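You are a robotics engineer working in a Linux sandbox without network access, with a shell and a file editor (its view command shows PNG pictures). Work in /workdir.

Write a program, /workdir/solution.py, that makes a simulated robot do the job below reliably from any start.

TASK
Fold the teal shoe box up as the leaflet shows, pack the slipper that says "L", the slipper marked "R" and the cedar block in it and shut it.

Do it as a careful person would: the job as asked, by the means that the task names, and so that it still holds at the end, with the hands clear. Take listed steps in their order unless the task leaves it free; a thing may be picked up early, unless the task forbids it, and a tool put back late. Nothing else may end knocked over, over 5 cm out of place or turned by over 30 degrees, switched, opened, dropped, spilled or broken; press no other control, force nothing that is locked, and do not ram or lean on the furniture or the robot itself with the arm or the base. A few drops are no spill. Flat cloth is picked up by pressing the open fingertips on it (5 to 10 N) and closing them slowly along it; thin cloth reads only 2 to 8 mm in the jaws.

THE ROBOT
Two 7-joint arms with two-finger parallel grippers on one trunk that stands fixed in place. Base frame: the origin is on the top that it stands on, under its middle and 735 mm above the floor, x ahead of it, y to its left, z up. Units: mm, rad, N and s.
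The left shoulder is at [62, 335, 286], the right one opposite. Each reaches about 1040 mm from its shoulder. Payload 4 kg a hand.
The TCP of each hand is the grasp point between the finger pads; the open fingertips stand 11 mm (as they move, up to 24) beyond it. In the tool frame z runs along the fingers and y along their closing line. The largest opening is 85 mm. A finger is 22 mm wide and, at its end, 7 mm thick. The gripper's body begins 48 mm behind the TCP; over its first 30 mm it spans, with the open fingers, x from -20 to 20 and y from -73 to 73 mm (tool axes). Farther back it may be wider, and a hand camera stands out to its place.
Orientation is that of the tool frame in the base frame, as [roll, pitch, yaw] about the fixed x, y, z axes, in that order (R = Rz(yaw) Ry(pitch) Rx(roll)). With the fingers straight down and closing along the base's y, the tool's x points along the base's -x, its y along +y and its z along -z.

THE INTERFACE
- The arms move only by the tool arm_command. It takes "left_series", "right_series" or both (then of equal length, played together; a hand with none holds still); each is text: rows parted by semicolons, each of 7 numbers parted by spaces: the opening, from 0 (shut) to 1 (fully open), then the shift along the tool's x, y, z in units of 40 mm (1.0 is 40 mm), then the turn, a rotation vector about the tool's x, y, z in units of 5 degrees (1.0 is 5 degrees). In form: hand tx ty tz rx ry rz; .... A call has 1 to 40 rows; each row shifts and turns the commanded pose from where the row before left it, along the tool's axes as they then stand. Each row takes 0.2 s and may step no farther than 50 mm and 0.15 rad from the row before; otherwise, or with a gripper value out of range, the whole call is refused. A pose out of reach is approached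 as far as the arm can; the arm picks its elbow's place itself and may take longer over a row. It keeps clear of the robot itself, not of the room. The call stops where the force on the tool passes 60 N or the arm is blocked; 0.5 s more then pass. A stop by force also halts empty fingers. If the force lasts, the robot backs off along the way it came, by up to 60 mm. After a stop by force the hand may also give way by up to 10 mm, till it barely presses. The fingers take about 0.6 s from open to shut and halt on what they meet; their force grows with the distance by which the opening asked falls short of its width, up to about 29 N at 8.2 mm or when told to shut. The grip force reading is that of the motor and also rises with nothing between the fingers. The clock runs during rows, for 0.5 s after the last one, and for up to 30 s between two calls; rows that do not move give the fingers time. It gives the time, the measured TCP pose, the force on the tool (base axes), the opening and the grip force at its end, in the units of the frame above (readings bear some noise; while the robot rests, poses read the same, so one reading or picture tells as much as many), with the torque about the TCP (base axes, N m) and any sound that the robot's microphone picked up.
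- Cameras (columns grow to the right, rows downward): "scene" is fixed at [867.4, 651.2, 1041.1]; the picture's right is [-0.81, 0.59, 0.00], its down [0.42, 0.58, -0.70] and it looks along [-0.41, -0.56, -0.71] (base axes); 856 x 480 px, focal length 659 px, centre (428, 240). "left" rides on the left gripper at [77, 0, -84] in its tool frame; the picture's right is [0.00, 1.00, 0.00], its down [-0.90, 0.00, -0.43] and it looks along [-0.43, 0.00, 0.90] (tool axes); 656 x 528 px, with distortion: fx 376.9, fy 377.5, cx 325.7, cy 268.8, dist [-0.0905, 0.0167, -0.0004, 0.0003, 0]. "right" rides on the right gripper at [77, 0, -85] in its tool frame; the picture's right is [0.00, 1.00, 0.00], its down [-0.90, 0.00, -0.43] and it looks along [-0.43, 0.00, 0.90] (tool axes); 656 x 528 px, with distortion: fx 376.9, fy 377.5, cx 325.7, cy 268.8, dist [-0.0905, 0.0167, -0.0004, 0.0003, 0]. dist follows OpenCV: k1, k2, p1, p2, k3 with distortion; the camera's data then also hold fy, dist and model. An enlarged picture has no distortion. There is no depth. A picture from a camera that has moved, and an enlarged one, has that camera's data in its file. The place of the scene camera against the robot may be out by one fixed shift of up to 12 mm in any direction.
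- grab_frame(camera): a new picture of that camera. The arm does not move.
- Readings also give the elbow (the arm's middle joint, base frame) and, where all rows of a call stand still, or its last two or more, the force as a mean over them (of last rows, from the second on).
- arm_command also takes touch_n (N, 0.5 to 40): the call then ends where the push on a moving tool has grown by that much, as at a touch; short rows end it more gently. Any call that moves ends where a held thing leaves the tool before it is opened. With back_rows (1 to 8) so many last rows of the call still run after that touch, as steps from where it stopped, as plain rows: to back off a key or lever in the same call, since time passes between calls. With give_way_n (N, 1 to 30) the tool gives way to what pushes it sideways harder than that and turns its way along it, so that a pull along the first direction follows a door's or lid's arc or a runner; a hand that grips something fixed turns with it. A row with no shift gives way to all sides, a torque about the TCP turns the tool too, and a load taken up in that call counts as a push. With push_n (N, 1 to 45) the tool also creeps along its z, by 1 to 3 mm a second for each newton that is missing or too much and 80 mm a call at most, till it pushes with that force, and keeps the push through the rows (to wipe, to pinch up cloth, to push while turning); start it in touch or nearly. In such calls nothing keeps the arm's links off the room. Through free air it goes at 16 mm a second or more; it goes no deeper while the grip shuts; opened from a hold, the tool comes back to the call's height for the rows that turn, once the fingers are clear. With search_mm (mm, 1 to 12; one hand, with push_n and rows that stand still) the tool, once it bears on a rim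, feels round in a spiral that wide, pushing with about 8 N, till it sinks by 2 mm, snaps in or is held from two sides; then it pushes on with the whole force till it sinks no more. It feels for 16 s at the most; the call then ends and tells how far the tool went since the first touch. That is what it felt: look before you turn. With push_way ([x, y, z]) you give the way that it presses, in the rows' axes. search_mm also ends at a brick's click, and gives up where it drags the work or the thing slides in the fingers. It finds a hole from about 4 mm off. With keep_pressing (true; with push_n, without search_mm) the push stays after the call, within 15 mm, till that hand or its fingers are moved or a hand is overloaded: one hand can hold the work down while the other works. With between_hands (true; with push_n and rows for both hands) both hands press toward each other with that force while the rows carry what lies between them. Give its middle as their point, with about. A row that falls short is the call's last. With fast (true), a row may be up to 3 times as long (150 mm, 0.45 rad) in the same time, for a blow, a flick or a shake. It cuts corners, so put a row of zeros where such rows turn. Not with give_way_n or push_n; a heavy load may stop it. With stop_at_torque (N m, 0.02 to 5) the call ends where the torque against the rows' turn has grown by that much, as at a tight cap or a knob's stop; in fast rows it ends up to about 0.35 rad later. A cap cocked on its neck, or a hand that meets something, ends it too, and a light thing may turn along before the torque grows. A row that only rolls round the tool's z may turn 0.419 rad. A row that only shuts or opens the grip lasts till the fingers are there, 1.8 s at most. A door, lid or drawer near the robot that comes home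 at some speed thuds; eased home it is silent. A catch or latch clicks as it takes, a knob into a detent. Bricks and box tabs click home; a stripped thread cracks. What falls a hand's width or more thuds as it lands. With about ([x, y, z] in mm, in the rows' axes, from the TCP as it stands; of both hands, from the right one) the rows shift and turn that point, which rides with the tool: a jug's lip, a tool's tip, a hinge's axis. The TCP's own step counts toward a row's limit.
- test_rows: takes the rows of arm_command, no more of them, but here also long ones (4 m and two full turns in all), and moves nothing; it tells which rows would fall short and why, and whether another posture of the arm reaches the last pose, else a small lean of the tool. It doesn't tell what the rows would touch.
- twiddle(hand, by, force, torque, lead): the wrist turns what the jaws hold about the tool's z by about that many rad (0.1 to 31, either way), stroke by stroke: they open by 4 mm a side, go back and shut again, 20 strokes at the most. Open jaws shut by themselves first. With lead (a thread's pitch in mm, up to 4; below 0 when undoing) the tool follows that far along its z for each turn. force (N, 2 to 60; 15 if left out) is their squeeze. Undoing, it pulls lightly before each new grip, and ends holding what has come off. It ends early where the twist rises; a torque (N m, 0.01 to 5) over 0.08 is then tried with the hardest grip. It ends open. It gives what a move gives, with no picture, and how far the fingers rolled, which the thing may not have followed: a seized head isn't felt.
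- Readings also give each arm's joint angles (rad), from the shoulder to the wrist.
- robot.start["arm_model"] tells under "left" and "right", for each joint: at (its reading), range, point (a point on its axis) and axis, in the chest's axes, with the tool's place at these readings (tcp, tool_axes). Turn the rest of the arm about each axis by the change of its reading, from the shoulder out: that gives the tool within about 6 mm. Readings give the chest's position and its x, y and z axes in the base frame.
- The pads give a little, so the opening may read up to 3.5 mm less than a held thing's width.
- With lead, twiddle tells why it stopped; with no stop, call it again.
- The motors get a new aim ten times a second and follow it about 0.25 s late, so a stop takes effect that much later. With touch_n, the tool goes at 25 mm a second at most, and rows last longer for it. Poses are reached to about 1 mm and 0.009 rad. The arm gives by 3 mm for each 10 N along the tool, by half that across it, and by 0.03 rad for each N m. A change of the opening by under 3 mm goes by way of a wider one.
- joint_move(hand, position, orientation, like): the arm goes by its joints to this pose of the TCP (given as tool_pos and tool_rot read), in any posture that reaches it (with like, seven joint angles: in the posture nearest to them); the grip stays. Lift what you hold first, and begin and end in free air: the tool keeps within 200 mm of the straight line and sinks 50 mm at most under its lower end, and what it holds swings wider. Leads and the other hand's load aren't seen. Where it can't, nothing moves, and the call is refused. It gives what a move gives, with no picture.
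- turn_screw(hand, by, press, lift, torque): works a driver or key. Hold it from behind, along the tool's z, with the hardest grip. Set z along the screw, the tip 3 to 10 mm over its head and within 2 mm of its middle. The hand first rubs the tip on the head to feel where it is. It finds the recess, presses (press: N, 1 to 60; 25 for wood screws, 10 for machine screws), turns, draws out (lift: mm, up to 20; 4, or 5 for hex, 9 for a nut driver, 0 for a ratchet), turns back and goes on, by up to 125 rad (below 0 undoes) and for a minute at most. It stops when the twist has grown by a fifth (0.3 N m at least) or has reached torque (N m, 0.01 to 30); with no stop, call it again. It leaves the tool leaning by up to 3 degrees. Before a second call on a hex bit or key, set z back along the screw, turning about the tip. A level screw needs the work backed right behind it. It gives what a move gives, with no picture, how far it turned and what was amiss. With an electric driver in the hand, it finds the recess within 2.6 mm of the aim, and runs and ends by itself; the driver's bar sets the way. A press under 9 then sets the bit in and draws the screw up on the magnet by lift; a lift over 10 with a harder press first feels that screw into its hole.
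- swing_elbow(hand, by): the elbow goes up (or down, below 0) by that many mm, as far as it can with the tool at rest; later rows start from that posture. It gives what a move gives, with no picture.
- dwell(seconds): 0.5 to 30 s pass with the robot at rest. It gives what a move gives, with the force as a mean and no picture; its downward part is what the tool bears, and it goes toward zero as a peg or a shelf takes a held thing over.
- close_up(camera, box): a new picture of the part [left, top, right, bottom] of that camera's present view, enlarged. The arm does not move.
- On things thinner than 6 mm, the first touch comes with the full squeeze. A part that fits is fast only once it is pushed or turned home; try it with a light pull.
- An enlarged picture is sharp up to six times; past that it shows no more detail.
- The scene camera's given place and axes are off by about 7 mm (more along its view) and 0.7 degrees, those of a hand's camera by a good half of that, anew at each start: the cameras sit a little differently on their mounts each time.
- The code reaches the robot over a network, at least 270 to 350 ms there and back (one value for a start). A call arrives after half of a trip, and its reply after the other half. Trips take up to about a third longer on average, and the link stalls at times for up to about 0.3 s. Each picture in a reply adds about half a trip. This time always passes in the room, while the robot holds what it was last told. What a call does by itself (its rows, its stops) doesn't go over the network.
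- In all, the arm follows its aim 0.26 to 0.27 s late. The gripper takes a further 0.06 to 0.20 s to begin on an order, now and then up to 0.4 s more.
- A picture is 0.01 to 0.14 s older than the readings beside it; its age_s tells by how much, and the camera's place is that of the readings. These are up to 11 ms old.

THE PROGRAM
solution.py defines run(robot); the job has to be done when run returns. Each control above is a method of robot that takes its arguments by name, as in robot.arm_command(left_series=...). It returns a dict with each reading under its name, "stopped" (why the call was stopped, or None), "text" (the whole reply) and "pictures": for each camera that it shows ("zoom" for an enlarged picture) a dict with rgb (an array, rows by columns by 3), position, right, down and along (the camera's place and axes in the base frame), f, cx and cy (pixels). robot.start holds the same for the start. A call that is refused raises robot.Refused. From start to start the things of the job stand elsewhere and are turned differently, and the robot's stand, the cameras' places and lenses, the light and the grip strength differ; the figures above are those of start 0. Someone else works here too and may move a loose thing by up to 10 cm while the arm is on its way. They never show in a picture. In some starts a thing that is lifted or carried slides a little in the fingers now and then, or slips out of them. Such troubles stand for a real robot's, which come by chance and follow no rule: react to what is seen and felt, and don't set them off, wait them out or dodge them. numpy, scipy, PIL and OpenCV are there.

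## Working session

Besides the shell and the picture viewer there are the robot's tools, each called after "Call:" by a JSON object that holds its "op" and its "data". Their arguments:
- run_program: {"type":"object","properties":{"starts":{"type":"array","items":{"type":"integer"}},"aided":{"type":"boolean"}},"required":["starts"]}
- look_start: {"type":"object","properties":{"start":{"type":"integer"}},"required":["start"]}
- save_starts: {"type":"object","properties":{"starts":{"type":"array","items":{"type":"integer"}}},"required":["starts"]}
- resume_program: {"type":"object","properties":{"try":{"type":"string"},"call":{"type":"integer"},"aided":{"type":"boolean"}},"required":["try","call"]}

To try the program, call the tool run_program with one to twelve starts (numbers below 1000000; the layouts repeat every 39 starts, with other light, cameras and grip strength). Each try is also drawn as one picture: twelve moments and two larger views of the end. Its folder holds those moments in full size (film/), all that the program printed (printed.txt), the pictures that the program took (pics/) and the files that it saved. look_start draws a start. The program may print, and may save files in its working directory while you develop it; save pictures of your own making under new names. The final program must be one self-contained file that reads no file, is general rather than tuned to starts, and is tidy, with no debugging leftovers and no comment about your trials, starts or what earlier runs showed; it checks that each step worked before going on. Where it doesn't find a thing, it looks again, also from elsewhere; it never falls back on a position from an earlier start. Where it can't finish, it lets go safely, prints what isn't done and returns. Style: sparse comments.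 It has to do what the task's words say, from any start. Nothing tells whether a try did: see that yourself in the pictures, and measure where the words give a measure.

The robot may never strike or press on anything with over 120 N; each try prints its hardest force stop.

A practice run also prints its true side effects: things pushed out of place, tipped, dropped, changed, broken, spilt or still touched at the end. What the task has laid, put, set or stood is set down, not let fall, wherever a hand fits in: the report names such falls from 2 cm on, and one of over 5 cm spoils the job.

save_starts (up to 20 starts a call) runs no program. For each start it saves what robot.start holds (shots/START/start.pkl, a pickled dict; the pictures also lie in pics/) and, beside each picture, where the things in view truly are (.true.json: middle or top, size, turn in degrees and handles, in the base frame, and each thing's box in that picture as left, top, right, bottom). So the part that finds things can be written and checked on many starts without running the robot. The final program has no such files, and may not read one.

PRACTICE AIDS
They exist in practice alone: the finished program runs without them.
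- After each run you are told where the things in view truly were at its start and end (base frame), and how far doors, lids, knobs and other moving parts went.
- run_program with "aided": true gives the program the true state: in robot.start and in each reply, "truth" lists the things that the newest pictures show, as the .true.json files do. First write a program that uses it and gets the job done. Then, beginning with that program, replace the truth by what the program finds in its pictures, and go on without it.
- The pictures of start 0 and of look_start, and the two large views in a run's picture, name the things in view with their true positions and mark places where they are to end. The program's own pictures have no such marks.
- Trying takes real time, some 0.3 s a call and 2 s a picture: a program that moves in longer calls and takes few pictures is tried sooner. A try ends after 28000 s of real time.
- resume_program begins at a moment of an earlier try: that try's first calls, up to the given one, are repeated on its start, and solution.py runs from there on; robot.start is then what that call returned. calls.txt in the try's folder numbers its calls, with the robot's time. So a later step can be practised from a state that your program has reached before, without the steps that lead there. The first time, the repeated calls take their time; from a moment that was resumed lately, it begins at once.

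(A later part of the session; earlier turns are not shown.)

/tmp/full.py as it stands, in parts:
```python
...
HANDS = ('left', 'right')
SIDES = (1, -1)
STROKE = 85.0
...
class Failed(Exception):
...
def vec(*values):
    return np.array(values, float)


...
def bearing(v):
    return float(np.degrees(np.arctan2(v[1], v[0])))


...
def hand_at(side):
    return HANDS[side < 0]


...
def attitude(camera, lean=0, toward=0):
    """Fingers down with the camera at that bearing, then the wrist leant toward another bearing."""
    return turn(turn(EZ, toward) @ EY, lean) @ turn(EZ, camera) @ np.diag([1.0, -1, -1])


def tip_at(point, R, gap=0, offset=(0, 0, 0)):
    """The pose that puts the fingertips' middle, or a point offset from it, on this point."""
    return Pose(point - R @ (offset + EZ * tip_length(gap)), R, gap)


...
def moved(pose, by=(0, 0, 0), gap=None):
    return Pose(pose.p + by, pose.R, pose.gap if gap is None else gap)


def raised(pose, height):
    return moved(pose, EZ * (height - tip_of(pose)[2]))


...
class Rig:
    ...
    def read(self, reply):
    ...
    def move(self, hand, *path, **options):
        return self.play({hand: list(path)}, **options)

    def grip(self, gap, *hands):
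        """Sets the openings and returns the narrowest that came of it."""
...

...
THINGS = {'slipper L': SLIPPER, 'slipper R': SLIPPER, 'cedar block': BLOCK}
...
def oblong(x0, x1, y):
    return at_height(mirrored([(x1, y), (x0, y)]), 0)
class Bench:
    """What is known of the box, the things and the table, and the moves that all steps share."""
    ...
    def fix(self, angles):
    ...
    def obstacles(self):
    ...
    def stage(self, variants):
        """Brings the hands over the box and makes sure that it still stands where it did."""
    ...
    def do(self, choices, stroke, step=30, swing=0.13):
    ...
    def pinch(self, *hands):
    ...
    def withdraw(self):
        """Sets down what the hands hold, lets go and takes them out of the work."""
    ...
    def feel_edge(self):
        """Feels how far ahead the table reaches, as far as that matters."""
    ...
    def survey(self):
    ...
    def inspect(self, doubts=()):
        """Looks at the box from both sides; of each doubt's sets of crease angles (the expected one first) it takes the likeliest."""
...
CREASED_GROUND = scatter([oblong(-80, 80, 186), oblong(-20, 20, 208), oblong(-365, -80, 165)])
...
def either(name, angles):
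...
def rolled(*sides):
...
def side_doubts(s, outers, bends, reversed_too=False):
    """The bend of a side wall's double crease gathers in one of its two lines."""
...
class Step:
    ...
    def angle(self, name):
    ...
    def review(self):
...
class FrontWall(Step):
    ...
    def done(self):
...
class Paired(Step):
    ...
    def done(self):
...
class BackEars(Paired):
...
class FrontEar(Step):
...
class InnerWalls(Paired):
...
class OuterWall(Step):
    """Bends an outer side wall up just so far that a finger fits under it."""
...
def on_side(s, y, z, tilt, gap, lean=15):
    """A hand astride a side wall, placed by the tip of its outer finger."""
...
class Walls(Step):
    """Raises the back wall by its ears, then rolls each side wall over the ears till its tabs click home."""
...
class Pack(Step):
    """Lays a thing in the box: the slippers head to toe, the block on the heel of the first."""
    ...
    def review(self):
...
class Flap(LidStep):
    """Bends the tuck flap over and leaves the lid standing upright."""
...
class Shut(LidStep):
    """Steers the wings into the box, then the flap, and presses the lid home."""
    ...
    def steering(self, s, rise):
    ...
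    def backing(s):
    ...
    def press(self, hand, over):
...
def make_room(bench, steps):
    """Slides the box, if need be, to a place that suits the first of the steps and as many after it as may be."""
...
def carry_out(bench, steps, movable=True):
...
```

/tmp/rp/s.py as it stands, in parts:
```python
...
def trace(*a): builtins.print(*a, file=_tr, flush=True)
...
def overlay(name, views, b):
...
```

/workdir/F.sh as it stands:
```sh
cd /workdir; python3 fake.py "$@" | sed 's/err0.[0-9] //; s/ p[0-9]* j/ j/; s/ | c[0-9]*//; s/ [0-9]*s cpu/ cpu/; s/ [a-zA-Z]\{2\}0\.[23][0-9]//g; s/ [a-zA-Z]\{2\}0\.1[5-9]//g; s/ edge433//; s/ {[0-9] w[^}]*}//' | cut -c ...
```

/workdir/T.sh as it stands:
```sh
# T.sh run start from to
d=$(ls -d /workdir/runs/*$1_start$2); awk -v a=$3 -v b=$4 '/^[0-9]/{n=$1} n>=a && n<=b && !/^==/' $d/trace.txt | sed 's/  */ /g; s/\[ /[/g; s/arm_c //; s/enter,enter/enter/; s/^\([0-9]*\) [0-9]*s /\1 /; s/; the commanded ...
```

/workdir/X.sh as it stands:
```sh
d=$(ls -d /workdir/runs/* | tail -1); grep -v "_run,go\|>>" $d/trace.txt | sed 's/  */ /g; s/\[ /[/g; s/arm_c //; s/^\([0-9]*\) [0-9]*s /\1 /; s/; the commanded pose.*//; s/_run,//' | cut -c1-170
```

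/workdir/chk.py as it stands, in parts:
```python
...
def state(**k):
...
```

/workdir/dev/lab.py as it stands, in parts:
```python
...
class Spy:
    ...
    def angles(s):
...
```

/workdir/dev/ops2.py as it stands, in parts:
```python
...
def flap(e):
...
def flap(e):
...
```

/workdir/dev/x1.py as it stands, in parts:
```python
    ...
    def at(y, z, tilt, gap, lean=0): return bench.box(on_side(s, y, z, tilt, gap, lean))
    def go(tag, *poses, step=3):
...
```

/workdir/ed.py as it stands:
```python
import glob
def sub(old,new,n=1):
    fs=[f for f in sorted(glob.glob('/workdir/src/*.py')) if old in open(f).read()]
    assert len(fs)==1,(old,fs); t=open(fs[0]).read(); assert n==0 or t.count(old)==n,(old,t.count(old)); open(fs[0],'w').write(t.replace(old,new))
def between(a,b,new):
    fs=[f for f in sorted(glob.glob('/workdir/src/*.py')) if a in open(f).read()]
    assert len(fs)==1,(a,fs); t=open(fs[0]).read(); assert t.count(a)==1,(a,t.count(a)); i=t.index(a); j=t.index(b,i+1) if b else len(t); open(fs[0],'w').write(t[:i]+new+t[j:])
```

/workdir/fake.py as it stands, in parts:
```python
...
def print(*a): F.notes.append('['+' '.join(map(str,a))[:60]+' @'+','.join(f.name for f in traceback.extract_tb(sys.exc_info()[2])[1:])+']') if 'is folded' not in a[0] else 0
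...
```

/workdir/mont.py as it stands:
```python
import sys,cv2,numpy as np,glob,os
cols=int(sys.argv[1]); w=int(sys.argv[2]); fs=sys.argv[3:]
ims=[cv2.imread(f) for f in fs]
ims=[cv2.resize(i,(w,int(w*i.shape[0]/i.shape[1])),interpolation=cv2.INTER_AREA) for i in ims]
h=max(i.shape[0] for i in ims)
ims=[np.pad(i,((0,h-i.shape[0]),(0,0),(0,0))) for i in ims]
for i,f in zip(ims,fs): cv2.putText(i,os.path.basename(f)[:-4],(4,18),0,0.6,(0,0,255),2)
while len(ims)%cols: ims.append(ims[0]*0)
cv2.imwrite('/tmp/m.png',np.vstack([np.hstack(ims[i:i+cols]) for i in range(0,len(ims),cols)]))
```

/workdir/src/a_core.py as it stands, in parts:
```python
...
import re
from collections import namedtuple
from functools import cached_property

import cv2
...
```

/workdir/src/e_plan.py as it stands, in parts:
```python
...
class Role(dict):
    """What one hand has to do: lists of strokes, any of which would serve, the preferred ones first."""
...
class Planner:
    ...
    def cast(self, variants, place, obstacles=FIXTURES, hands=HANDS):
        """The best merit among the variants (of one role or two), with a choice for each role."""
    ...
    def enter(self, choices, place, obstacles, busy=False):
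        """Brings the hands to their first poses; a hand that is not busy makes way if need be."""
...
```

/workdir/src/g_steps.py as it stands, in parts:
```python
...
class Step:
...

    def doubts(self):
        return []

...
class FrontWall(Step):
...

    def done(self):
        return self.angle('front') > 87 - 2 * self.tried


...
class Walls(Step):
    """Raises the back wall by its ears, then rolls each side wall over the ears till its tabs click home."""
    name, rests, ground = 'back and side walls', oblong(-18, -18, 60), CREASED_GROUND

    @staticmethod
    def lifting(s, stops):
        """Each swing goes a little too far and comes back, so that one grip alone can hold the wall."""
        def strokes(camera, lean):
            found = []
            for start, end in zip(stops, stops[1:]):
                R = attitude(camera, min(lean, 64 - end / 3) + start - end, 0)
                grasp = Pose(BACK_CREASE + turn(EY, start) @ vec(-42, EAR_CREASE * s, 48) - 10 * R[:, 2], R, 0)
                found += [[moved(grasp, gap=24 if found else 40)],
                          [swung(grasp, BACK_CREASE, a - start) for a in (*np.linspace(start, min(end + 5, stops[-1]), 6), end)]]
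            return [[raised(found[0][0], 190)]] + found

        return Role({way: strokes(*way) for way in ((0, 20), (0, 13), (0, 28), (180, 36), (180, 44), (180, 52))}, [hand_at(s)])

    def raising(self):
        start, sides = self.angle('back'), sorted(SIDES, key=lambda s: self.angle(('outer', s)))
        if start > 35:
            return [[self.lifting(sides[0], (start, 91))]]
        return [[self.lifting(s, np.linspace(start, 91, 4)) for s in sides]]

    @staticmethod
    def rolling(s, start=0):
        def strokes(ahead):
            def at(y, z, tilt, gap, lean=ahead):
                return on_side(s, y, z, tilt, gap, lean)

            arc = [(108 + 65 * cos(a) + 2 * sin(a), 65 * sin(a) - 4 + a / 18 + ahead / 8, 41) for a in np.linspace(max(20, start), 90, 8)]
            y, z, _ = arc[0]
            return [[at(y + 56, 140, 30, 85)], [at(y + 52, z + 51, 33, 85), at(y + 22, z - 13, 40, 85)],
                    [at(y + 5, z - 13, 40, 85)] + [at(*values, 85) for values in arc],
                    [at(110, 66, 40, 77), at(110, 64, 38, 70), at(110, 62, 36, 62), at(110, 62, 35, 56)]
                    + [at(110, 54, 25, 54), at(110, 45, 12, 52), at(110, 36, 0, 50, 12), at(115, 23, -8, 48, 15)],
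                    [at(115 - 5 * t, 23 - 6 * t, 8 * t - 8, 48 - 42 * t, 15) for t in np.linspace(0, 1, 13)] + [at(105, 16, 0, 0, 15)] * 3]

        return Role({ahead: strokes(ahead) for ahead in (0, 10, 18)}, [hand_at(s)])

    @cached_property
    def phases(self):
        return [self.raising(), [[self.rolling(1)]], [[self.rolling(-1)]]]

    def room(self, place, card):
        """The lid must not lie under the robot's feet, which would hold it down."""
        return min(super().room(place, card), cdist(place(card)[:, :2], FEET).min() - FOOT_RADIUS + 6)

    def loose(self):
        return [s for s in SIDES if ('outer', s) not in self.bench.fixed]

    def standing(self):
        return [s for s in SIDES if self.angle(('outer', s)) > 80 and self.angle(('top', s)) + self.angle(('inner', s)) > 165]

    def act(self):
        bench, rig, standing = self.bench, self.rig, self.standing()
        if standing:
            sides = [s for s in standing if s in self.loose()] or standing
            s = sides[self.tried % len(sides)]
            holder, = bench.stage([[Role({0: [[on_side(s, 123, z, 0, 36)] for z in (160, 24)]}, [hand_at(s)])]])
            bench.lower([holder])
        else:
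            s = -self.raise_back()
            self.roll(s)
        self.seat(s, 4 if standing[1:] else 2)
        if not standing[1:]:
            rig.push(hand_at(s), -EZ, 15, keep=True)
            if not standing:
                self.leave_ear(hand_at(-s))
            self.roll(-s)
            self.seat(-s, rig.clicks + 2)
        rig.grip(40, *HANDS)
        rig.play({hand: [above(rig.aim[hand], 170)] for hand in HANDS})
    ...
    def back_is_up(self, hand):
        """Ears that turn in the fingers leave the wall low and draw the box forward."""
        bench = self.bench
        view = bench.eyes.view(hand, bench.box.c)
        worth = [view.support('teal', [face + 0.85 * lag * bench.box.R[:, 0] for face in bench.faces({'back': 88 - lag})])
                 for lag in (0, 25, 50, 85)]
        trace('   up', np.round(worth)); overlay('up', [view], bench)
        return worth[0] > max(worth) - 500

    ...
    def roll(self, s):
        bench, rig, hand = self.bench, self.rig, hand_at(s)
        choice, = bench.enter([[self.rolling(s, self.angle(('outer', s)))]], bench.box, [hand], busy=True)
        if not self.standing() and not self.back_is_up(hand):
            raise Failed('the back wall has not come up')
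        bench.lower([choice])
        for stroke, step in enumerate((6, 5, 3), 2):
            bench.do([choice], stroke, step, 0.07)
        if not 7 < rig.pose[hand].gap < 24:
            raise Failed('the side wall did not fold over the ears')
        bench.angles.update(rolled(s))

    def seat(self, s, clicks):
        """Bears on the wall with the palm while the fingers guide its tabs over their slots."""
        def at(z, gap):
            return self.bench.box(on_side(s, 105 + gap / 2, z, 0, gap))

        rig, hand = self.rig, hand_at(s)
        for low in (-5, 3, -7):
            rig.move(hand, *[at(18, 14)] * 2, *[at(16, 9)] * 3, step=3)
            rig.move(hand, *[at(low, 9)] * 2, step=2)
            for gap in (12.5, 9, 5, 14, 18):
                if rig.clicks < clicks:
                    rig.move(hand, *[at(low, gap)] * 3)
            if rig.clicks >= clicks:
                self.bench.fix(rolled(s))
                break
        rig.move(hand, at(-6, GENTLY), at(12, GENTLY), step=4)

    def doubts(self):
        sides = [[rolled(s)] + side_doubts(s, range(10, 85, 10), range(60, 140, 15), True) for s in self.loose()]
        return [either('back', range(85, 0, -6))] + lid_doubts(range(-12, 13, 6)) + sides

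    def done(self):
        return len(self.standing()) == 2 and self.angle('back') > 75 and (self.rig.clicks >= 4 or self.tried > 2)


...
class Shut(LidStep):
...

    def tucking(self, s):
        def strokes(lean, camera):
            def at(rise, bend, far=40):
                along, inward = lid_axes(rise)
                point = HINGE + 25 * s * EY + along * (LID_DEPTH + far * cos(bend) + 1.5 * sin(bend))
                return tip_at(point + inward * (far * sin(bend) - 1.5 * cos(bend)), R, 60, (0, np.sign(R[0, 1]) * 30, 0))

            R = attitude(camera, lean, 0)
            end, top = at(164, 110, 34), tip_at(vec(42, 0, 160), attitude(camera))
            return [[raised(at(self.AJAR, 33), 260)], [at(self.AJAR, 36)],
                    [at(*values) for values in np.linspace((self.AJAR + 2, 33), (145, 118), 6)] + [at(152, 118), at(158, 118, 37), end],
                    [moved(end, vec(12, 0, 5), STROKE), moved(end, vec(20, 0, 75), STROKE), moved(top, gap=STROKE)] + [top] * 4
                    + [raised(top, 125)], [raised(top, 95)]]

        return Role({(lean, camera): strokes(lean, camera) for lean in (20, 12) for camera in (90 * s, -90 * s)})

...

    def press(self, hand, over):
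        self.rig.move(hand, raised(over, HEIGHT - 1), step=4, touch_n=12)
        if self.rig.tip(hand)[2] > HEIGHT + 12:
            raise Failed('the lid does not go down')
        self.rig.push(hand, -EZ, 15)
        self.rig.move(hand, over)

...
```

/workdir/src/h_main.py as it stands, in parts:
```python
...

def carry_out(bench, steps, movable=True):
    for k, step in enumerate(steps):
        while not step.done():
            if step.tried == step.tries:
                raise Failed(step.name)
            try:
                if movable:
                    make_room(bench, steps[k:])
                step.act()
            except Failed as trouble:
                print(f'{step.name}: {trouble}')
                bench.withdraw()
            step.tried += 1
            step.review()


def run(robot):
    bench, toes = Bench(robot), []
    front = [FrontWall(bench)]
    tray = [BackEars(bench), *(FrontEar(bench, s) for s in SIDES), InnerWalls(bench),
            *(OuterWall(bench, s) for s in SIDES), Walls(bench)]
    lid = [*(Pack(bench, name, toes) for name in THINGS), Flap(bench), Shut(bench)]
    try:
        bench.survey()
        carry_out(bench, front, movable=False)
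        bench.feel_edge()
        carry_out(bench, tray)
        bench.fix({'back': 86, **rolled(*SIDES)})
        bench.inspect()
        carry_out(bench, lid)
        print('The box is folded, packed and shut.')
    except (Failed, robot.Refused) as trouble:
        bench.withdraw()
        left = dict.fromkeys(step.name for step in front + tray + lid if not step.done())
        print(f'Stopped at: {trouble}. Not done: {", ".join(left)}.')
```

```bash
cd /workdir && python3 - <<'E'
t=open('dev/x1.py').read()
i=t.index("    go('*b'"); j=t.index("    w.seat")
t=t[:i]+'''    go('*b', *[at(115 - 3 * t, 23 - 4 * t, -8, 48 - 30 * t, 15) for t in np.linspace(0, 1, 8)])
    for _ in range(4):
        go('*c', at(107, 18, -7, 0, 15), *[at(109 + 2 * t, 17, -7 + 15 * t, 0, 15) for t in np.linspace(0, 1, 10)])
        gap = rig.pose[hand].gap
        if gap < 12: break
        go('*d', *[at(111, 19, tilt, gap + 3, 15) for tilt in (8, 6, 3, 0, -7)])
'''+t[j:]
open('dev/x1.py','w').write(t)
E
python3 mk.py 51 165 2 dev/x1.py
```

```text
runs/051_start2
```

Call:
{"op": "resume_program", "data": {"try": "051_start2", "call": 196, "aided": true}}

```text
start 2: the program ran to its end; ended at 494 s after 25 calls; force stops 0; side effects: sandal box right back ear is still touched; sandal box left side is still touched; sandal box left roll is still touched; sandal box left inner is still touched; picture: runs/054_start2/film.png
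truly, at the start (base frame, mm): teal shoe box middle [270.0, 136.0, 2.0], turned 84.0 degrees; slipper middle [215.0, 577.0, 25.0], turned -160.0 degrees; teal shoe box inside top [266.0, 136.0, 3.0], turned 84.0 degrees; slipper middle [184.0, 666.0, 25.0], turned -163.0 degrees; cedar block middle [72.0, 577.0, 17.0], turned 113.0 degrees; teal shoe box left front ear middle [365.0, -14.0, 2.0], turned to -0.0 degrees (shut 90.0, open 0.0); teal shoe box front wall middle [380.0, 124.0, 2.0], turned to 0.0 degrees (shut 90.0, open 0.0); teal shoe box left outer wall middle [255.0, -9.0, 2.0], turned to 0.0 degrees (shut 90.0, open 0.0); teal shoe box left wall top middle [251.0, -48.0, 2.0], turned to 0.0 degrees (shut 90.0, open 0.0); teal shoe box left inner wall middle [247.0, -87.0, 2.0], turned to 0.0 degrees (shut 90.0, open 0.0); white work board middle [157.0, 607.0, 4.0], turned 109.0 degrees; teal shoe box left back ear middle [147.0, 9.0, 2.0], turned to 0.0 degrees (shut 90.0, open 0.0); teal shoe box right front ear middle [393.0, 262.0, 2.0], turned to -0.0 degrees (shut 90.0, open 0.0); teal shoe box back wall middle [160.0, 147.0, 2.0], turned to -0.0 degrees (shut 90.0, open 0.0); teal shoe box right outer wall middle [285.0, 280.0, 2.0], turned to 0.0 degrees (shut 90.0, open 0.0); teal shoe box right wall top middle [289.0, 320.0, 2.0], turned to 0.0 degrees (shut 90.0, open 0.0)
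truly, at the end (base frame, mm): teal shoe box middle [343.0, 89.0, 3.0], turned 78.0 degrees; slipper middle [215.0, 577.0, 25.0], turned -160.0 degrees; teal shoe box inside top [339.0, 90.0, 4.0], turned 78.0 degrees; slipper middle [184.0, 666.0, 25.0], turned -163.0 degrees; cedar block middle [72.0, 577.0, 17.0], turned 113.0 degrees; teal shoe box left inner wall middle [322.0, -10.0, 41.0], turned to 86.1 degrees (shut 90.0, open 0.0); teal shoe box left outer wall middle [321.0, -16.0, 41.0], turned to 89.8 degrees (shut 90.0, open 0.0); teal shoe box right back ear middle [326.0, 201.0, 36.0], turned to 88.6 degrees (shut 90.0, open 0.0); teal shoe box left front ear middle [361.0, -22.0, 40.0], turned to 89.6 degrees (shut 90.0, open 0.0); teal shoe box left wall top middle [321.0, -13.0, 77.0], turned to 94.2 degrees (shut 90.0, open 0.0); teal shoe box right outer wall middle [373.0, 229.0, 12.0], turned to 17.1 degrees (shut 90.0, open 0.0); teal shoe box right front ear middle [405.0, 185.0, 37.0], turned to 87.4 degrees (shut 90.0, open 0.0); teal shoe box right inner wall middle [380.0, 262.0, 65.0], turned to 7.7 degrees (shut 90.0, open 0.0); teal shoe box right wall top middle [380.0, 264.0, 26.0], turned to 69.2 degrees (shut 90.0, open 0.0); teal shoe box right lid wing middle [298.0, 228.0, 148.0], turned to 0.1 degrees (shut 90.0, open 0.0); teal shoe box back wall middle [271.0, 105.0, 40.0], turned to 91.1 degrees (shut 90.0, open 0.0)
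truly, parts that move: teal shoe box left front ear turns from 90 (shut) to 0 (open) degrees: -0 at the start, -0 to 90.3 on the way, 89.6 at the end; teal shoe box front wall turns from 90 (shut) to 0 (open) degrees: 0 at the start, 0 to 0 on the way, 0 at the end; teal shoe box left outer wall turns from 90 (shut) to 0 (open) degrees: 0 at the start, 0 to 90.3 on the way, 89.8 at the end; teal shoe box left wall top turns from 90 (shut) to 0 (open) degrees: 0 at the start, 0 to 98.4 on the way, 94.2 at the end; teal shoe box left inner wall turns from 90 (shut) to 0 (open) degrees: 0 at the start, 0 to 110 on the way, 86.1 at the end; teal shoe box left back ear turns from 90 (shut) to 0 (open) degrees: 0 at the start, 0 to 90.1 on the way, 89.7 at the end; teal shoe box right front ear turns from 90 (shut) to 0 (open) degrees: -0 at the start, -0 to 87.5 on the way, 87.4 at the end; teal shoe box back wall turns from 90 (shut) to 0 (open) degrees: -0 at the start, -0 to 91.1 on the way, 91.1 at the end
```

```bash
cd /workdir && sh X.sh
```

```text
== a [1.6 -92.2 24.4] g50.2 [-0.8 -3.2 8. ] [89.1, 98.4, 52.6] 0 
== *b [1.3 -97.6 22.6] g34.6 [0.9 6. 7. ] [89.3, 96.9, 65.7] 0 
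== *c [-0.5 -104.5 20.1] g19.2 [-1.2 11.8 3.2] [89.3, 77.3, 93.3] 0 
== *d [1.2 -102.1 18.9] g26.0 [1.3 -6.3 1.9] [90.3, 74.4, 96.3] 0 
== *c [-2.4 -108.9 15.4] g14.7 [-1.1 7.8 -0.3] [89.9, 70.0, 110.0] 0 
== *d [1.7 -105.9 18.4] g19.3 [2.6 -6.6 1.5] [90.3, 80.5, 98.9] 2 
== *c [-1.9 -109.3 15.2] g14.1 [-1.7 8.5 0.4] [89.7, 80.7, 99.6] 2 
== *d [2.6 -106.1 18.7] g18.3 [2.8 -7.2 1. ] [90.3, 80.9, 98.5] 2 
== *c [-1.1 -109.6 14.6] g14.2 [-0.7 7.9 0.4] [89.7, 81.0, 99.3] 2 
== *d [1.4 -106.6 17.5] g18.9 [2.5 -8.8 1. ] [90.3, 81.1, 98.3] 2 
186 seat r [-1. -105.5 17. ] g10.0 F[-1.7 -0.6 2.4] 
187 seat r [1.7 -105.3 7.3] g10.0 F[-4.2 -6.5 28.8] 
188 seat r [-0.3 -105.8 11.3] g10.0 F[0.5 -2.1 -1.2] 
== *f [-0.2 -105.8 11.3] g10.0 [1.4 -2.4 -2. ] [89.8, 94.2, 86.1] 2 
== end 494s cpu 0
```

```bash
cd /workdir; cat > /tmp/e.py <<'E'
exec(open('/workdir/ed.py').read())
sub('''        if not 7 < rig.pose[hand].gap < 24:
            raise Failed('the side wall did not fold over the ears')
        bench.angles.update(rolled(s))
''','''        if not 7 < rig.pose[hand].gap < 36:
            raise Failed('the side wall did not fold over the ears')
        bench.angles.update(rolled(s))

    def cinch(self, s):
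        """The tabs drag on the bottom of the box; rocking the shut hand outward lifts them along."""
        def at(y, z, tilt, gap=0):
            return self.bench.box(on_side(s, y, z, tilt, gap))

        rig, hand = self.rig, hand_at(s)
        rock = [at(107, 18, -7), *(at(109 + 2 * t, 17, 15 * t - 7) for t in np.linspace(0, 1, 10))]
        rig.move(hand, *[at(105, 17, 0)] * 3, step=3)
        for _ in range(4):
            if rig.pose[hand].gap > 11.5:
                rig.move(hand, *[at(111, 19, -7, rig.pose[hand].gap + 6)] * 2, *rock, *[at(105, 17, 0)] * 3, step=3, swing=0.07)
''')
sub('''+ [at(105, 16, 0, 0, 15)] * 3]''','''+ [at(105, 17, 0, 0, 15)]]''')
sub('''        for low in (-5, 3, -7):
''','''        for low in (-4, 3, -5):
            self.cinch(s)
''')
sub("side_doubts(s, range(10, 85, 10), range(60, 140, 15), True)","side_doubts(s, range(8, 90, 10), range(60, 160, 15), True)")
sub("name, rests, ground = 'back and side walls', oblong(-18, -18, 60), CREASED_GROUND","name, rests, ground, tries = 'back and side walls', oblong(-18, -18, 60), CREASED_GROUND, 6")
sub("(self.rig.clicks >= 4 or self.tried > 2)","(self.rig.clicks >= 4 or self.tried > 4)")
sub("        trace('   up', np.round(worth)); overlay('up', [view], bench)\n","")
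E
python3 /tmp/e.py; sh T.sh 051 56 408 431 | sed 's/act,//' | cut -c1-150; python3 mont.py 2 700 runs/051_start56/v408_look.jpg runs/051_start56/v441_look.jpg
```

```text
409 stage,enter,travel l [-87.5 157.6 226.6] g50.3 F[0. 0.8 0. ] 
410 stage,enter,travel r [-0.6 -186.5 372.6] g85.2 F[-0.3 -0. -0.2] 
411 joint stage,enter,travel,jump r [-89.2 -159.4 236.7] g85.2 F[-0.6 1.3 0.6] 
412 stage,enter,travel r [-88.3 -157.6 227.2] g49.9 F[0. 0. -0.1] 
 refined (284,-28,14.3) moved 4.4 share 0.94
415 do l [-84.7 146.7 178.4] g50.3 F[0.3 -0.1 -0.6] r [-86.9 -146.5 178.2] g49.9 F[0. -0.2 0.1] 
416 pinch,grip l [-84.3 146. 175. ] g3.3 F[1.3 -0.4 -0.2] r [-85.6 -145.5 175.4] g3.0 F[0.1 -1.2 0.2] 
417 do l [-38.3 93.4 177.9] g3.3 F[-0.7 1.2 -0.2] r [-37.1 -94.3 178.2] g3.3 F[0.4 -0.8 1.4] 
418 do l [25.9 95.1 112.2] g3.3 F[0.4 -0.6 3.5] r [26.1 -96.8 111. ] g3.3 F[0.9 -0.1 0.6] 
419 grip l [25.9 96.1 110.9] g16.4 F[-0.7 0.4 -0.1] 
420 do l [65.5 175.4 227. ] g16.4 F[-0.8 0.6 0.3] 
 enter [('left', (20, 90), 0.29)]
421 enter,travel l [33.5 24.7 260.3] g60.1 F[0.2 -0.3 0.3] 
422 do l [34.2 24.9 195.1] g60.4 F[-0.2 0.5 1.6] 
423 grip r [26.2 -96.8 111.2] g15.9 F[1. -0.5 0.3] 
424 do r [65.6 -176.4 227. ] g15.9 F[0.2 0.6 0.3] 
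 enter [('right', (0, -10, 90), 0.3)]
425 enter,travel r [-109.5 25.3 219.1] g0.3 F[0.7 0.4 0.5] 
426 do r [-108.1 25.2 53.9] g0.3 F[0.4 -0.1 -0.3] 
427 do r [-90.5 25.2 54.7] g0.3 F[-1.2 1. -0.1] 
428 do l [32. 24.8 92.9] g62.6 F[3.5 -0.6 5.4] 
429 do l [41.5 1. 124.5] g0.0 F[0.5 0.3 -0.8] 
430 press l [42.5 -0.2 91.5] g0.0 F[1. 0.2 1.4] {'touch_n': 12} ["stopped in row 12 (left hand): touch
431 withdraw l [43.2 -0. 170.4] g0.0 F[0.1 0.1 1. ] 
```

View /tmp/m.png

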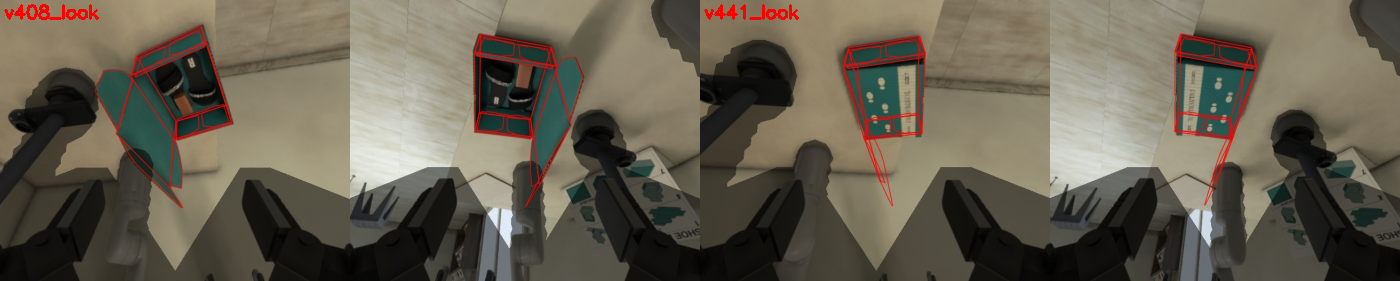

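```bash
cd /workdir && cat > /tmp/e.py <<'E'
exec(open('/workdir/ed.py').read())
sub('''    def tucking(self, s):
        def strokes''','''    @staticmethod
    def tucking(s, ajar, flap):
        def strokes''')
sub('''            end, top = at(164, 110, 34), tip_at(vec(42, 0, 160), attitude(camera))
            return [[raised(at(self.AJAR, 33), 260)], [at(self.AJAR, 36)],
                    [at(*values) for values in np.linspace((self.AJAR + 2, 33), (145, 118), 6)] + [at(152, 118), at(158, 118, 37), end],
                    [moved(end, vec(12, 0, 5), STROKE), moved(end, vec(20, 0, 75), STROKE), moved(top, gap=STROKE)] + [top] * 4
                    + [raised(top, 125)], [raised(top, 95)]]
''','''            end, top = at(164, 110, 34), tip_at(vec(42, 0, 160), attitude(camera))
            return [[raised(at(ajar, flap), 260)], [at(ajar, flap + 3)],
                    [at(*values) for values in np.linspace((ajar + 2, flap), (145, 118), 6)] + [at(152, 118), at(158, 118, 37), end],
                    [moved(end, vec(12, 0, 5), STROKE), moved(end, vec(20, 0, 75), STROKE), moved(top, gap=STROKE)] + [top] * 4
                    + [raised(top, 125)], [raised(top, 95)]]
''')
between('''    @staticmethod
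    def firming(s):''','''    def press(self, hand, over):''','''    @staticmethod
    def firming(x, y, over):
        return Role({(lean, camera): [[tip_at(vec(x, y, z), attitude(camera, lean, bearing((x, y))))] for z in (170, over)]
                     for lean in (0, 8) for camera in (0, 90, -90)})

    def tucks(self, ajar=AJAR, flap=33):
        return [[self.tucking(s, ajar, flap), self.backing(s)] for s in SIDES]

    @cached_property
    def phases(self):
        return [[[self.steering(s, 85) for s in SIDES]], self.tucks()]

    def act(self):
        bench = self.bench
        if self.rise < 115:
            self.tuck(*self.steer())
        elif self.rise < 160:
            choices = bench.stage(self.tucks(min(self.rise, 145), min(self.angle('flap'), 50)))
            bench.do(choices, 1, 15)
            self.tuck(*choices)
        else:
            self.firm([self.firming(42, 0, 125)])
        self.firm([self.firming(0, 104 * s, 90) for s in SIDES])

    def steer(self):
        """Brings the wings between the side walls; then the hands change over, one by one, to tuck the flap."""
        bench, tucks = self.bench, self.phases[1]
        wings = bench.stage([[self.steering(s, self.rise) for s in SIDES]])
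        bench.do(wings, 1, 20)
        bench.pinch(*HANDS)
        bench.do(wings, 2, 15, 0.12)
        bench.do(wings, 3, 10, 0.06)
        bench.angles.update(self.state(self.AJAR, 33, 90))
        casts = [bench.planner.cast([roles], bench.box, hands=[wing.hand]) for roles, wing in zip(tucks, wings)]
        choices = max(casts, key=lambda cast: cast[0])[1]
        if not choices:
            raise Failed('the flap is out of reach')
        for choice in choices:
            self.rig.grip(16, choice.hand)
            bench.do([wing for wing in wings if wing.hand == choice.hand], 4)
            bench.planner.enter([choice], bench.box, bench.obstacles(), busy=True)
            bench.do([choice], 1, 15)
        return choices

    def tuck(self, tucker, backer):
        bench = self.bench
        bench.do([backer], 2, 8)
        bench.do([tucker], 2, 5)
        bench.do([tucker], 3, 15)
        self.press(tucker.hand, bench.box(tucker.strokes[4][0]))
        bench.angles.update(self.state(179, 88, 90))
        self.rig.move(tucker.hand, raised(self.rig.aim[tucker.hand], 200))
        bench.do([backer], 3)

    def firm(self, roles):
        for choice in self.bench.enter([roles], self.bench.box):
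            self.bench.do([choice], 1)
            self.press(choice.hand, self.rig.aim[choice.hand])
            self.bench.do([choice], 0)

''')
between('''    def doubts(self):
        return [either('lid', range(93, -60, -6))''','''    def done(self):
        return self.rise > 168''','''    def state(self, rise, flap, wings):
        return {'lid': rise - self.angle('back'), 'flap': flap, ('wing', 1): wings, ('wing', -1): wings}

    def doubts(self):
        return [[self.state(rise, flap, wings) for rise in range(179, 40, -6) for flap in (88, 60, 33) for wings in (90, 45)],
                either('flap', range(88, 0, -12)), *(either(('wing', s), range(90, -1, -15)) for s in SIDES)]

''')
between('''def carry_out(bench, steps, movable=True):''',None,'''def carry_out(bench, steps, movable=True):
    """Works the steps off the list, each till it is seen to be done."""
    while steps:
        step = steps[0]
        while not step.done():
            if step.tried == step.tries:
                raise Failed(f'{step.tries} attempts have failed')
            try:
                if movable:
                    make_room(bench, steps)
                step.act()
            except Failed as trouble:
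                print(f'{step.name}: {trouble}')
                bench.withdraw()
            step.tried += 1
            step.review()
        steps.remove(step)


def run(robot):
    bench, toes = Bench(robot), []
    front = [FrontWall(bench)]
    tray = [BackEars(bench), *(FrontEar(bench, s) for s in SIDES), InnerWalls(bench),
            *(OuterWall(bench, s) for s in SIDES), Walls(bench)]
    lid = [*(Pack(bench, name, toes) for name in THINGS), Flap(bench), Shut(bench)]
    try:
        bench.survey()
        carry_out(bench, front, movable=False)
        bench.feel_edge()
        carry_out(bench, tray)
        bench.fix({'back': 86, **rolled(*SIDES)})
        bench.inspect()
        carry_out(bench, lid)
        print('The box is folded, packed and shut.')
    except (Failed, robot.Refused) as trouble:
        left = dict.fromkeys(step.name for step in front + tray + lid)
        print(f'Stopped, as {trouble}. Not done: {", ".join(left)}.')
        with suppress(robot.Refused):
            bench.withdraw()
''')
sub("from collections import namedtuple\n","from collections import namedtuple\nfrom contextlib import suppress\n")
E
python3 /tmp/e.py; sh F.sh 2 17 18 13; python3 mk.py
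```

```text
2 (270,136,-6) ->(345,30,0) ->(345,90,-9) ->(335,-45,4) j4 cpu21 y-439
17 (198,70,11) edge342 ->(295,105,-5) ->(345,90,-9) ->(285,0,-14) ->(285,30,20) sl0.07 j4 cpu29 y-415
18 (227,-268,11) edge407 ->(345,-195,-5) ->(355,-120,4) j0 cpu18 y-575
13 (281,-198,51) ->(345,-225,0) ->(375,-150,0) ->(335,-90,4) j3 cpu20 y-606
```

Call:
{"op": "run_program", "data": {"starts": [56,54,57,52], "aided": true}}

```text
start 56: the program ran to its end; ended at 907 s after 387 calls; force stops 0; side effects: none; picture: runs/055_start56/film.png
truly, at the start (base frame, mm): teal shoe box middle [198.0, 70.0, 2.0], turned 101.0 degrees; slipper middle [126.0, 545.0, 25.0], turned 67.0 degrees; teal shoe box inside top [194.0, 69.0, 3.0], turned 101.0 degrees; slipper middle [211.0, 507.0, 25.0], turned 64.0 degrees; cedar block middle [223.0, 649.0, 17.0], turned -20.0 degrees; teal shoe box front wall middle [306.0, 91.0, 2.0], turned to 0.0 degrees (shut 90.0, open 0.0); teal shoe box left front ear middle [332.0, -45.0, 2.0], turned to -0.0 degrees (shut 90.0, open 0.0); teal shoe box left outer wall middle [226.0, -72.0, 2.0], turned to 0.0 degrees (shut 90.0, open 0.0); teal shoe box right front ear middle [278.0, 227.0, 2.0], turned to -0.0 degrees (shut 90.0, open 0.0); white work board middle [187.0, 567.0, 4.0], turned -24.0 degrees; teal shoe box left wall top middle [234.0, -111.0, 2.0], turned to 0.0 degrees (shut 90.0, open 0.0); teal shoe box left inner wall middle [241.0, -150.0, 2.0], turned to 0.0 degrees (shut 90.0, open 0.0); teal shoe box right outer wall middle [170.0, 212.0, 2.0], turned to 0.0 degrees (shut 90.0, open 0.0); teal shoe box back wall middle [89.0, 48.0, 2.0], turned to -0.0 degrees (shut 90.0, open 0.0); teal shoe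 box right wall top middle [162.0, 251.0, 2.0], turned to 0.0 degrees (shut 90.0, open 0.0); teal shoe box left back ear middle [118.0, -87.0, 2.0], turned to 0.0 degrees (shut 90.0, open 0.0)
truly, at the end (base frame, mm): teal shoe box right wall top middle [254.0, 72.0, 74.0], turned to 94.7 degrees (shut 90.0, open 0.0); teal shoe box right lid wing middle [252.0, 63.0, 44.0], turned to 89.1 degrees (shut 90.0, open 0.0); teal shoe box right front ear middle [294.0, 82.0, 37.0], turned to 89.6 degrees (shut 90.0, open 0.0); teal shoe box right outer wall middle [254.0, 75.0, 38.0], turned to 89.6 degrees (shut 90.0, open 0.0); teal shoe box right inner wall middle [255.0, 68.0, 38.0], turned to 84.9 degrees (shut 90.0, open 0.0); teal shoe box left wall top middle [308.0, -132.0, 74.0], turned to 94.8 degrees (shut 90.0, open 0.0); teal shoe box lid middle [276.0, -31.0, 72.0], turned to 95.1 degrees (shut 90.0, open 0.0); teal shoe box front wall middle [353.0, -11.0, 38.0], turned to 89.4 degrees (shut 90.0, open 0.0); teal shoe box tuck flap middle [348.0, -12.0, 37.0], turned to 84.2 degrees (shut 90.0, open 0.0); teal shoe box left lid wing middle [302.0, -126.0, 44.0], turned to 88.5 degrees (shut 90.0, open 0.0); teal shoe box left inner wall middle [308.0, -128.0, 38.0], turned to 85.3 degrees (shut 90.0, open 0.0); teal shoe box left outer wall middle [309.0, -135.0, 38.0], turned to 89.7 degrees (shut 90.0, open 0.0); teal shoe box left front ear middle [348.0, -121.0, 37.0], turned to 89.6 degrees (shut 90.0, open 0.0); teal shoe box back wall middle [208.0, -50.0, 38.0], turned to 86.7 degrees (shut 90.0, open 0.0)
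truly, parts that move: teal shoe box front wall turns from 90 (shut) to 0 (open) degrees: 0 at the start, 0 to 162.5 on the way, 89.4 at the end; teal shoe box left front ear turns from 90 (shut) to 0 (open) degrees: -0 at the start, -78.8 to 167.3 on the way, 89.6 at the end; teal shoe box left outer wall turns from 90 (shut) to 0 (open) degrees: 0 at the start, 0 to 89.9 on the way, 89.7 at the end; teal shoe box right front ear turns from 90 (shut) to 0 (open) degrees: -0 at the start, -78.8 to 167.6 on the way, 89.6 at the end; teal shoe box left wall top turns from 90 (shut) to 0 (open) degrees: 0 at the start, 0 to 155.7 on the way, 94.8 at the end; teal shoe box left inner wall turns from 90 (shut) to 0 (open) degrees: 0 at the start, 0 to 99.8 on the way, 85.3 at the end; teal shoe box right outer wall turns from 90 (shut) to 0 (open) degrees: 0 at the start, 0 to 90.3 on the way, 89.6 at the end; teal shoe box back wall turns from 90 (shut) to 0 (open) degrees: -0 at the start, -0.8 to 91.8 on the way, 86.7 at the end
The box is folded, packed and shut.

start 54: the program ran to its end; ended at 767 s after 330 calls; force stops 0; side effects: none; picture: runs/055_start54/film.png
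truly, at the start (base frame, mm): teal shoe box middle [305.0, -294.0, 2.0], turned 77.0 degrees; slipper middle [303.0, 270.0, 25.0], turned -39.0 degrees; teal shoe box inside top [301.0, -293.0, 3.0], turned 77.0 degrees; slipper middle [242.0, 199.0, 25.0], turned -42.0 degrees; cedar block middle [375.0, 147.0, 17.0], turned -126.0 degrees; teal shoe box right front ear middle [444.0, -184.0, 2.0], turned to -0.0 degrees (shut 90.0, open 0.0); teal shoe box front wall middle [412.0, -319.0, 2.0], turned to 0.0 degrees (shut 90.0, open 0.0); teal shoe box right outer wall middle [339.0, -153.0, 2.0], turned to 0.0 degrees (shut 90.0, open 0.0); teal shoe box right wall top middle [348.0, -114.0, 2.0], turned to 0.0 degrees (shut 90.0, open 0.0); teal shoe box right inner wall middle [357.0, -76.0, 2.0], turned to 0.0 degrees (shut 90.0, open 0.0); teal shoe box left front ear middle [379.0, -454.0, 2.0], turned to -0.0 degrees (shut 90.0, open 0.0); white work board middle [307.0, 205.0, 4.0], turned -130.0 degrees; teal shoe box left outer wall middle [271.0, -435.0, 2.0], turned to 0.0 degrees (shut 90.0, open 0.0); teal shoe box right back ear middle [231.0, -133.0, 2.0], turned to 0.0 degrees (shut 90.0, open 0.0); teal shoe box back wall middle [197.0, -268.0, 2.0], turned to -0.0 degrees (shut 90.0, open 0.0); teal shoe box left wall top middle [262.0, -473.0, 2.0], turned to 0.0 degrees (shut 90.0, open 0.0)
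truly, at the end (base frame, mm): teal shoe box left wall top middle [344.0, -240.0, 74.0], turned to 94.8 degrees (shut 90.0, open 0.0); teal shoe box right wall top middle [322.0, -31.0, 74.0], turned to 94.6 degrees (shut 90.0, open 0.0); teal shoe box left lid wing middle [339.0, -233.0, 44.0], turned to 89.2 degrees (shut 90.0, open 0.0); teal shoe box right lid wing middle [318.0, -39.0, 44.0], turned to 88.7 degrees (shut 90.0, open 0.0); teal shoe box right front ear middle [362.0, -27.0, 37.0], turned to 89.6 degrees (shut 90.0, open 0.0); teal shoe box left front ear middle [384.0, -236.0, 37.0], turned to 89.6 degrees (shut 90.0, open 0.0); teal shoe box left outer wall middle [344.0, -243.0, 38.0], turned to 89.6 degrees (shut 90.0, open 0.0); teal shoe box right outer wall middle [321.0, -28.0, 38.0], turned to 89.7 degrees (shut 90.0, open 0.0); teal shoe box left inner wall middle [343.0, -236.0, 38.0], turned to 84.7 degrees (shut 90.0, open 0.0); teal shoe box right inner wall middle [322.0, -34.0, 38.0], turned to 85.3 degrees (shut 90.0, open 0.0); teal shoe box lid middle [328.0, -136.0, 72.0], turned to 94.4 degrees (shut 90.0, open 0.0); teal shoe box front wall middle [407.0, -128.0, 38.0], turned to 89.5 degrees (shut 90.0, open 0.0); teal shoe box tuck flap middle [401.0, -128.0, 37.0], turned to 85.0 degrees (shut 90.0, open 0.0); teal shoe box back wall middle [257.0, -143.0, 38.0], turned to 87.4 degrees (shut 90.0, open 0.0); white work board middle [306.0, 205.0, 4.0], turned -130.0 degrees
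truly, parts that move: teal shoe box right front ear turns from 90 (shut) to 0 (open) degrees: -0 at the start, -78.8 to 167.4 on the way, 89.6 at the end; teal shoe box front wall turns from 90 (shut) to 0 (open) degrees: 0 at the start, 0 to 162.3 on the way, 89.5 at the end; teal shoe box right outer wall turns from 90 (shut) to 0 (open) degrees: 0 at the start, 0 to 90.3 on the way, 89.7 at the end; teal shoe box right wall top turns from 90 (shut) to 0 (open) degrees: 0 at the start, 0 to 156.3 on the way, 94.6 at the end; teal shoe box right inner wall turns from 90 (shut) to 0 (open) degrees: 0 at the start, 0 to 99.6 on the way, 85.3 at the end; teal shoe box left front ear turns from 90 (shut) to 0 (open) degrees: -0 at the start, -78.8 to 167.4 on the way, 89.6 at the end; teal shoe box left outer wall turns from 90 (shut) to 0 (open) degrees: 0 at the start, 0 to 89.9 on the way, 89.6 at the end; teal shoe box right back ear turns from 90 (shut) to 0 (open) degrees: 0 at the start, 0 to 171 on the way, 89.6 at the end
The box is folded, packed and shut.

start 57: the program ran to its end; ended at 773 s after 325 calls; force stops 0; side effects: none; picture: runs/055_start57/film.png
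truly, at the start (base frame, mm): teal shoe box middle [227.0, -268.0, 2.0], turned 101.0 degrees; slipper middle [346.0, 289.0, 25.0], turned -107.0 degrees; teal shoe box inside top [223.0, -269.0, 3.0], turned 101.0 degrees; slipper middle [257.0, 318.0, 25.0], turned -110.0 degrees; cedar block middle [260.0, 176.0, 17.0], turned 166.0 degrees; teal shoe box front wall middle [336.0, -247.0, 2.0], turned to 0.0 degrees (shut 90.0, open 0.0); teal shoe box left front ear middle [361.0, -383.0, 2.0], turned to -0.0 degrees (shut 90.0, open 0.0); teal shoe box right front ear middle [308.0, -111.0, 2.0], turned to -0.0 degrees (shut 90.0, open 0.0); white work board middle [288.0, 261.0, 4.0], turned 162.0 degrees; teal shoe box left outer wall middle [255.0, -410.0, 2.0], turned to 0.0 degrees (shut 90.0, open 0.0); teal shoe box left wall top middle [263.0, -450.0, 2.0], turned to 0.0 degrees (shut 90.0, open 0.0); teal shoe box left inner wall middle [271.0, -488.0, 2.0], turned to 0.0 degrees (shut 90.0, open 0.0); teal shoe box right outer wall middle [199.0, -126.0, 2.0], turned to 0.0 degrees (shut 90.0, open 0.0); teal shoe box right wall top middle [192.0, -87.0, 2.0], turned to 0.0 degrees (shut 90.0, open 0.0); teal shoe box right inner wall middle [184.0, -48.0, 2.0], turned to 0.0 degrees (shut 90.0, open 0.0); teal shoe box back wall middle [119.0, -290.0, 2.0], turned to -0.0 degrees (shut 90.0, open 0.0)
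truly, at the end (base frame, mm): teal shoe box middle [359.0, -122.0, 2.0], turned 96.0 degrees; teal shoe box left wall top middle [370.0, -226.0, 74.0], turned to 94.8 degrees (shut 90.0, open 0.0); teal shoe box right wall top middle [349.0, -17.0, 74.0], turned to 94.6 degrees (shut 90.0, open 0.0); teal shoe box left lid wing middle [365.0, -219.0, 44.0], turned to 89.2 degrees (shut 90.0, open 0.0); teal shoe box right lid wing middle [345.0, -25.0, 44.0], turned to 88.8 degrees (shut 90.0, open 0.0); teal shoe box right front ear middle [390.0, -13.0, 38.0], turned to 89.6 degrees (shut 90.0, open 0.0); teal shoe box left front ear middle [411.0, -222.0, 38.0], turned to 89.6 degrees (shut 90.0, open 0.0); teal shoe box left outer wall middle [370.0, -230.0, 38.0], turned to 89.6 degrees (shut 90.0, open 0.0); teal shoe box right outer wall middle [348.0, -14.0, 38.0], turned to 89.6 degrees (shut 90.0, open 0.0); teal shoe box left inner wall middle [369.0, -223.0, 38.0], turned to 84.7 degrees (shut 90.0, open 0.0); teal shoe box right inner wall middle [349.0, -21.0, 38.0], turned to 85.1 degrees (shut 90.0, open 0.0); teal shoe box lid middle [354.0, -122.0, 72.0], turned to 94.5 degrees (shut 90.0, open 0.0); teal shoe box front wall middle [434.0, -114.0, 38.0], turned to 88.0 degrees (shut 90.0, open 0.0); teal shoe box tuck flap middle [428.0, -115.0, 37.0], turned to 84.8 degrees (shut 90.0, open 0.0); teal shoe box back wall middle [284.0, -129.0, 38.0], turned to 87.3 degrees (shut 90.0, open 0.0); white work board middle [288.0, 261.0, 4.0], turned 162.0 degrees
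truly, parts that move: teal shoe box front wall turns from 90 (shut) to 0 (open) degrees: 0 at the start, 0 to 161.7 on the way, 88 at the end; teal shoe box left front ear turns from 90 (shut) to 0 (open) degrees: -0 at the start, -78.6 to 167.4 on the way, 89.6 at the end; teal shoe box right front ear turns from 90 (shut) to 0 (open) degrees: -0 at the start, -78.6 to 167.3 on the way, 89.6 at the end; teal shoe box left outer wall turns from 90 (shut) to 0 (open) degrees: 0 at the start, 0 to 90.3 on the way, 89.6 at the end; teal shoe box left wall top turns from 90 (shut) to 0 (open) degrees: 0 at the start, 0 to 155.9 on the way, 94.8 at the end; teal shoe box left inner wall turns from 90 (shut) to 0 (open) degrees: 0 at the start, 0 to 100.4 on the way, 84.7 at the end; teal shoe box right outer wall turns from 90 (shut) to 0 (open) degrees: 0 at the start, 0 to 90.3 on the way, 89.6 at the end; teal shoe box right wall top turns from 90 (shut) to 0 (open) degrees: 0 at the start, 0 to 155.6 on the way, 94.6 at the end
The box is folded, packed and shut.

start 52: the program ran to its end; ended at 752 s after 326 calls; force stops 0; side effects: none; picture: runs/055_start52/film.png
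truly, at the start (base frame, mm): teal shoe box middle [281.0, -198.0, 2.0], turned 141.0 degrees; slipper middle [271.0, 176.0, 25.0], turned 110.0 degrees; teal shoe box inside top [278.0, -201.0, 3.0], turned 141.0 degrees; slipper middle [360.0, 206.0, 25.0], turned 107.0 degrees; cedar block middle [272.0, 319.0, 17.0], turned 23.0 degrees; teal shoe box left front ear middle [457.0, -201.0, 2.0], turned to -0.0 degrees (shut 90.0, open 0.0); teal shoe box front wall middle [350.0, -113.0, 2.0], turned to 0.0 degrees (shut 90.0, open 0.0); teal shoe box left outer wall middle [393.0, -290.0, 2.0], turned to 0.0 degrees (shut 90.0, open 0.0); teal shoe box left wall top middle [424.0, -315.0, 2.0], turned to 0.0 degrees (shut 90.0, open 0.0); white work board middle [301.0, 233.0, 4.0], turned 19.0 degrees; teal shoe box left inner wall middle [454.0, -340.0, 2.0], turned to 0.0 degrees (shut 90.0, open 0.0); teal shoe box right front ear middle [242.0, -26.0, 2.0], turned to -0.0 degrees (shut 90.0, open 0.0); teal shoe box left back ear middle [319.0, -370.0, 2.0], turned to 0.0 degrees (shut 90.0, open 0.0); teal shoe box back wall middle [211.0, -284.0, 2.0], turned to -0.0 degrees (shut 90.0, open 0.0); teal shoe box right outer wall middle [168.0, -107.0, 2.0], turned to 0.0 degrees (shut 90.0, open 0.0); teal shoe box right wall top middle [137.0, -82.0, 2.0], turned to 0.0 degrees (shut 90.0, open 0.0)
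truly, at the end (base frame, mm): teal shoe box left wall top middle [343.0, -196.0, 74.0], turned to 94.7 degrees (shut 90.0, open 0.0); teal shoe box right wall top middle [325.0, 14.0, 74.0], turned to 94.7 degrees (shut 90.0, open 0.0); teal shoe box right lid wing middle [323.0, 6.0, 44.0], turned to 88.3 degrees (shut 90.0, open 0.0); teal shoe box left lid wing middle [340.0, -188.0, 44.0], turned to 89.2 degrees (shut 90.0, open 0.0); teal shoe box left front ear middle [383.0, -192.0, 37.0], turned to 89.6 degrees (shut 90.0, open 0.0); teal shoe box right front ear middle [365.0, 17.0, 37.0], turned to 89.6 degrees (shut 90.0, open 0.0); teal shoe box left outer wall middle [343.0, -199.0, 38.0], turned to 89.6 degrees (shut 90.0, open 0.0); teal shoe box right outer wall middle [325.0, 17.0, 38.0], turned to 89.7 degrees (shut 90.0, open 0.0); teal shoe box right inner wall middle [325.0, 11.0, 38.0], turned to 85.6 degrees (shut 90.0, open 0.0); teal shoe box left inner wall middle [343.0, -192.0, 38.0], turned to 84.7 degrees (shut 90.0, open 0.0); teal shoe box lid middle [331.0, -91.0, 72.0], turned to 93.3 degrees (shut 90.0, open 0.0); teal shoe box front wall middle [408.0, -85.0, 38.0], turned to 89.7 degrees (shut 90.0, open 0.0); teal shoe box tuck flap middle [404.0, -85.0, 37.0], turned to 86.1 degrees (shut 90.0, open 0.0); teal shoe box back wall middle [259.0, -97.0, 38.0], turned to 88.5 degrees (shut 90.0, open 0.0); white work board middle [301.0, 233.0, 4.0], turned 19.0 degrees
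truly, parts that move: teal shoe box left front ear turns from 90 (shut) to 0 (open) degrees: -0 at the start, -78.8 to 167.5 on the way, 89.6 at the end; teal shoe box front wall turns from 90 (shut) to 0 (open) degrees: 0 at the start, 0 to 162.2 on the way, 89.7 at the end; teal shoe box left outer wall turns from 90 (shut) to 0 (open) degrees: 0 at the start, 0 to 90 on the way, 89.6 at the end; teal shoe box left wall top turns from 90 (shut) to 0 (open) degrees: 0 at the start, 0 to 156.1 on the way, 94.7 at the end; teal shoe box left inner wall turns from 90 (shut) to 0 (open) degrees: 0 at the start, 0 to 110.5 on the way, 84.7 at the end; teal shoe box right front ear turns from 90 (shut) to 0 (open) degrees: -0 at the start, -78.8 to 167.3 on the way, 89.6 at the end; teal shoe box left back ear turns from 90 (shut) to 0 (open) degrees: 0 at the start, 0 to 170.7 on the way, 89.6 at the end; teal shoe box back wall turns from 90 (shut) to 0 (open) degrees: -0 at the start, -0.2 to 91.8 on the way, 88.5 at the end
The box is folded, packed and shut.
```

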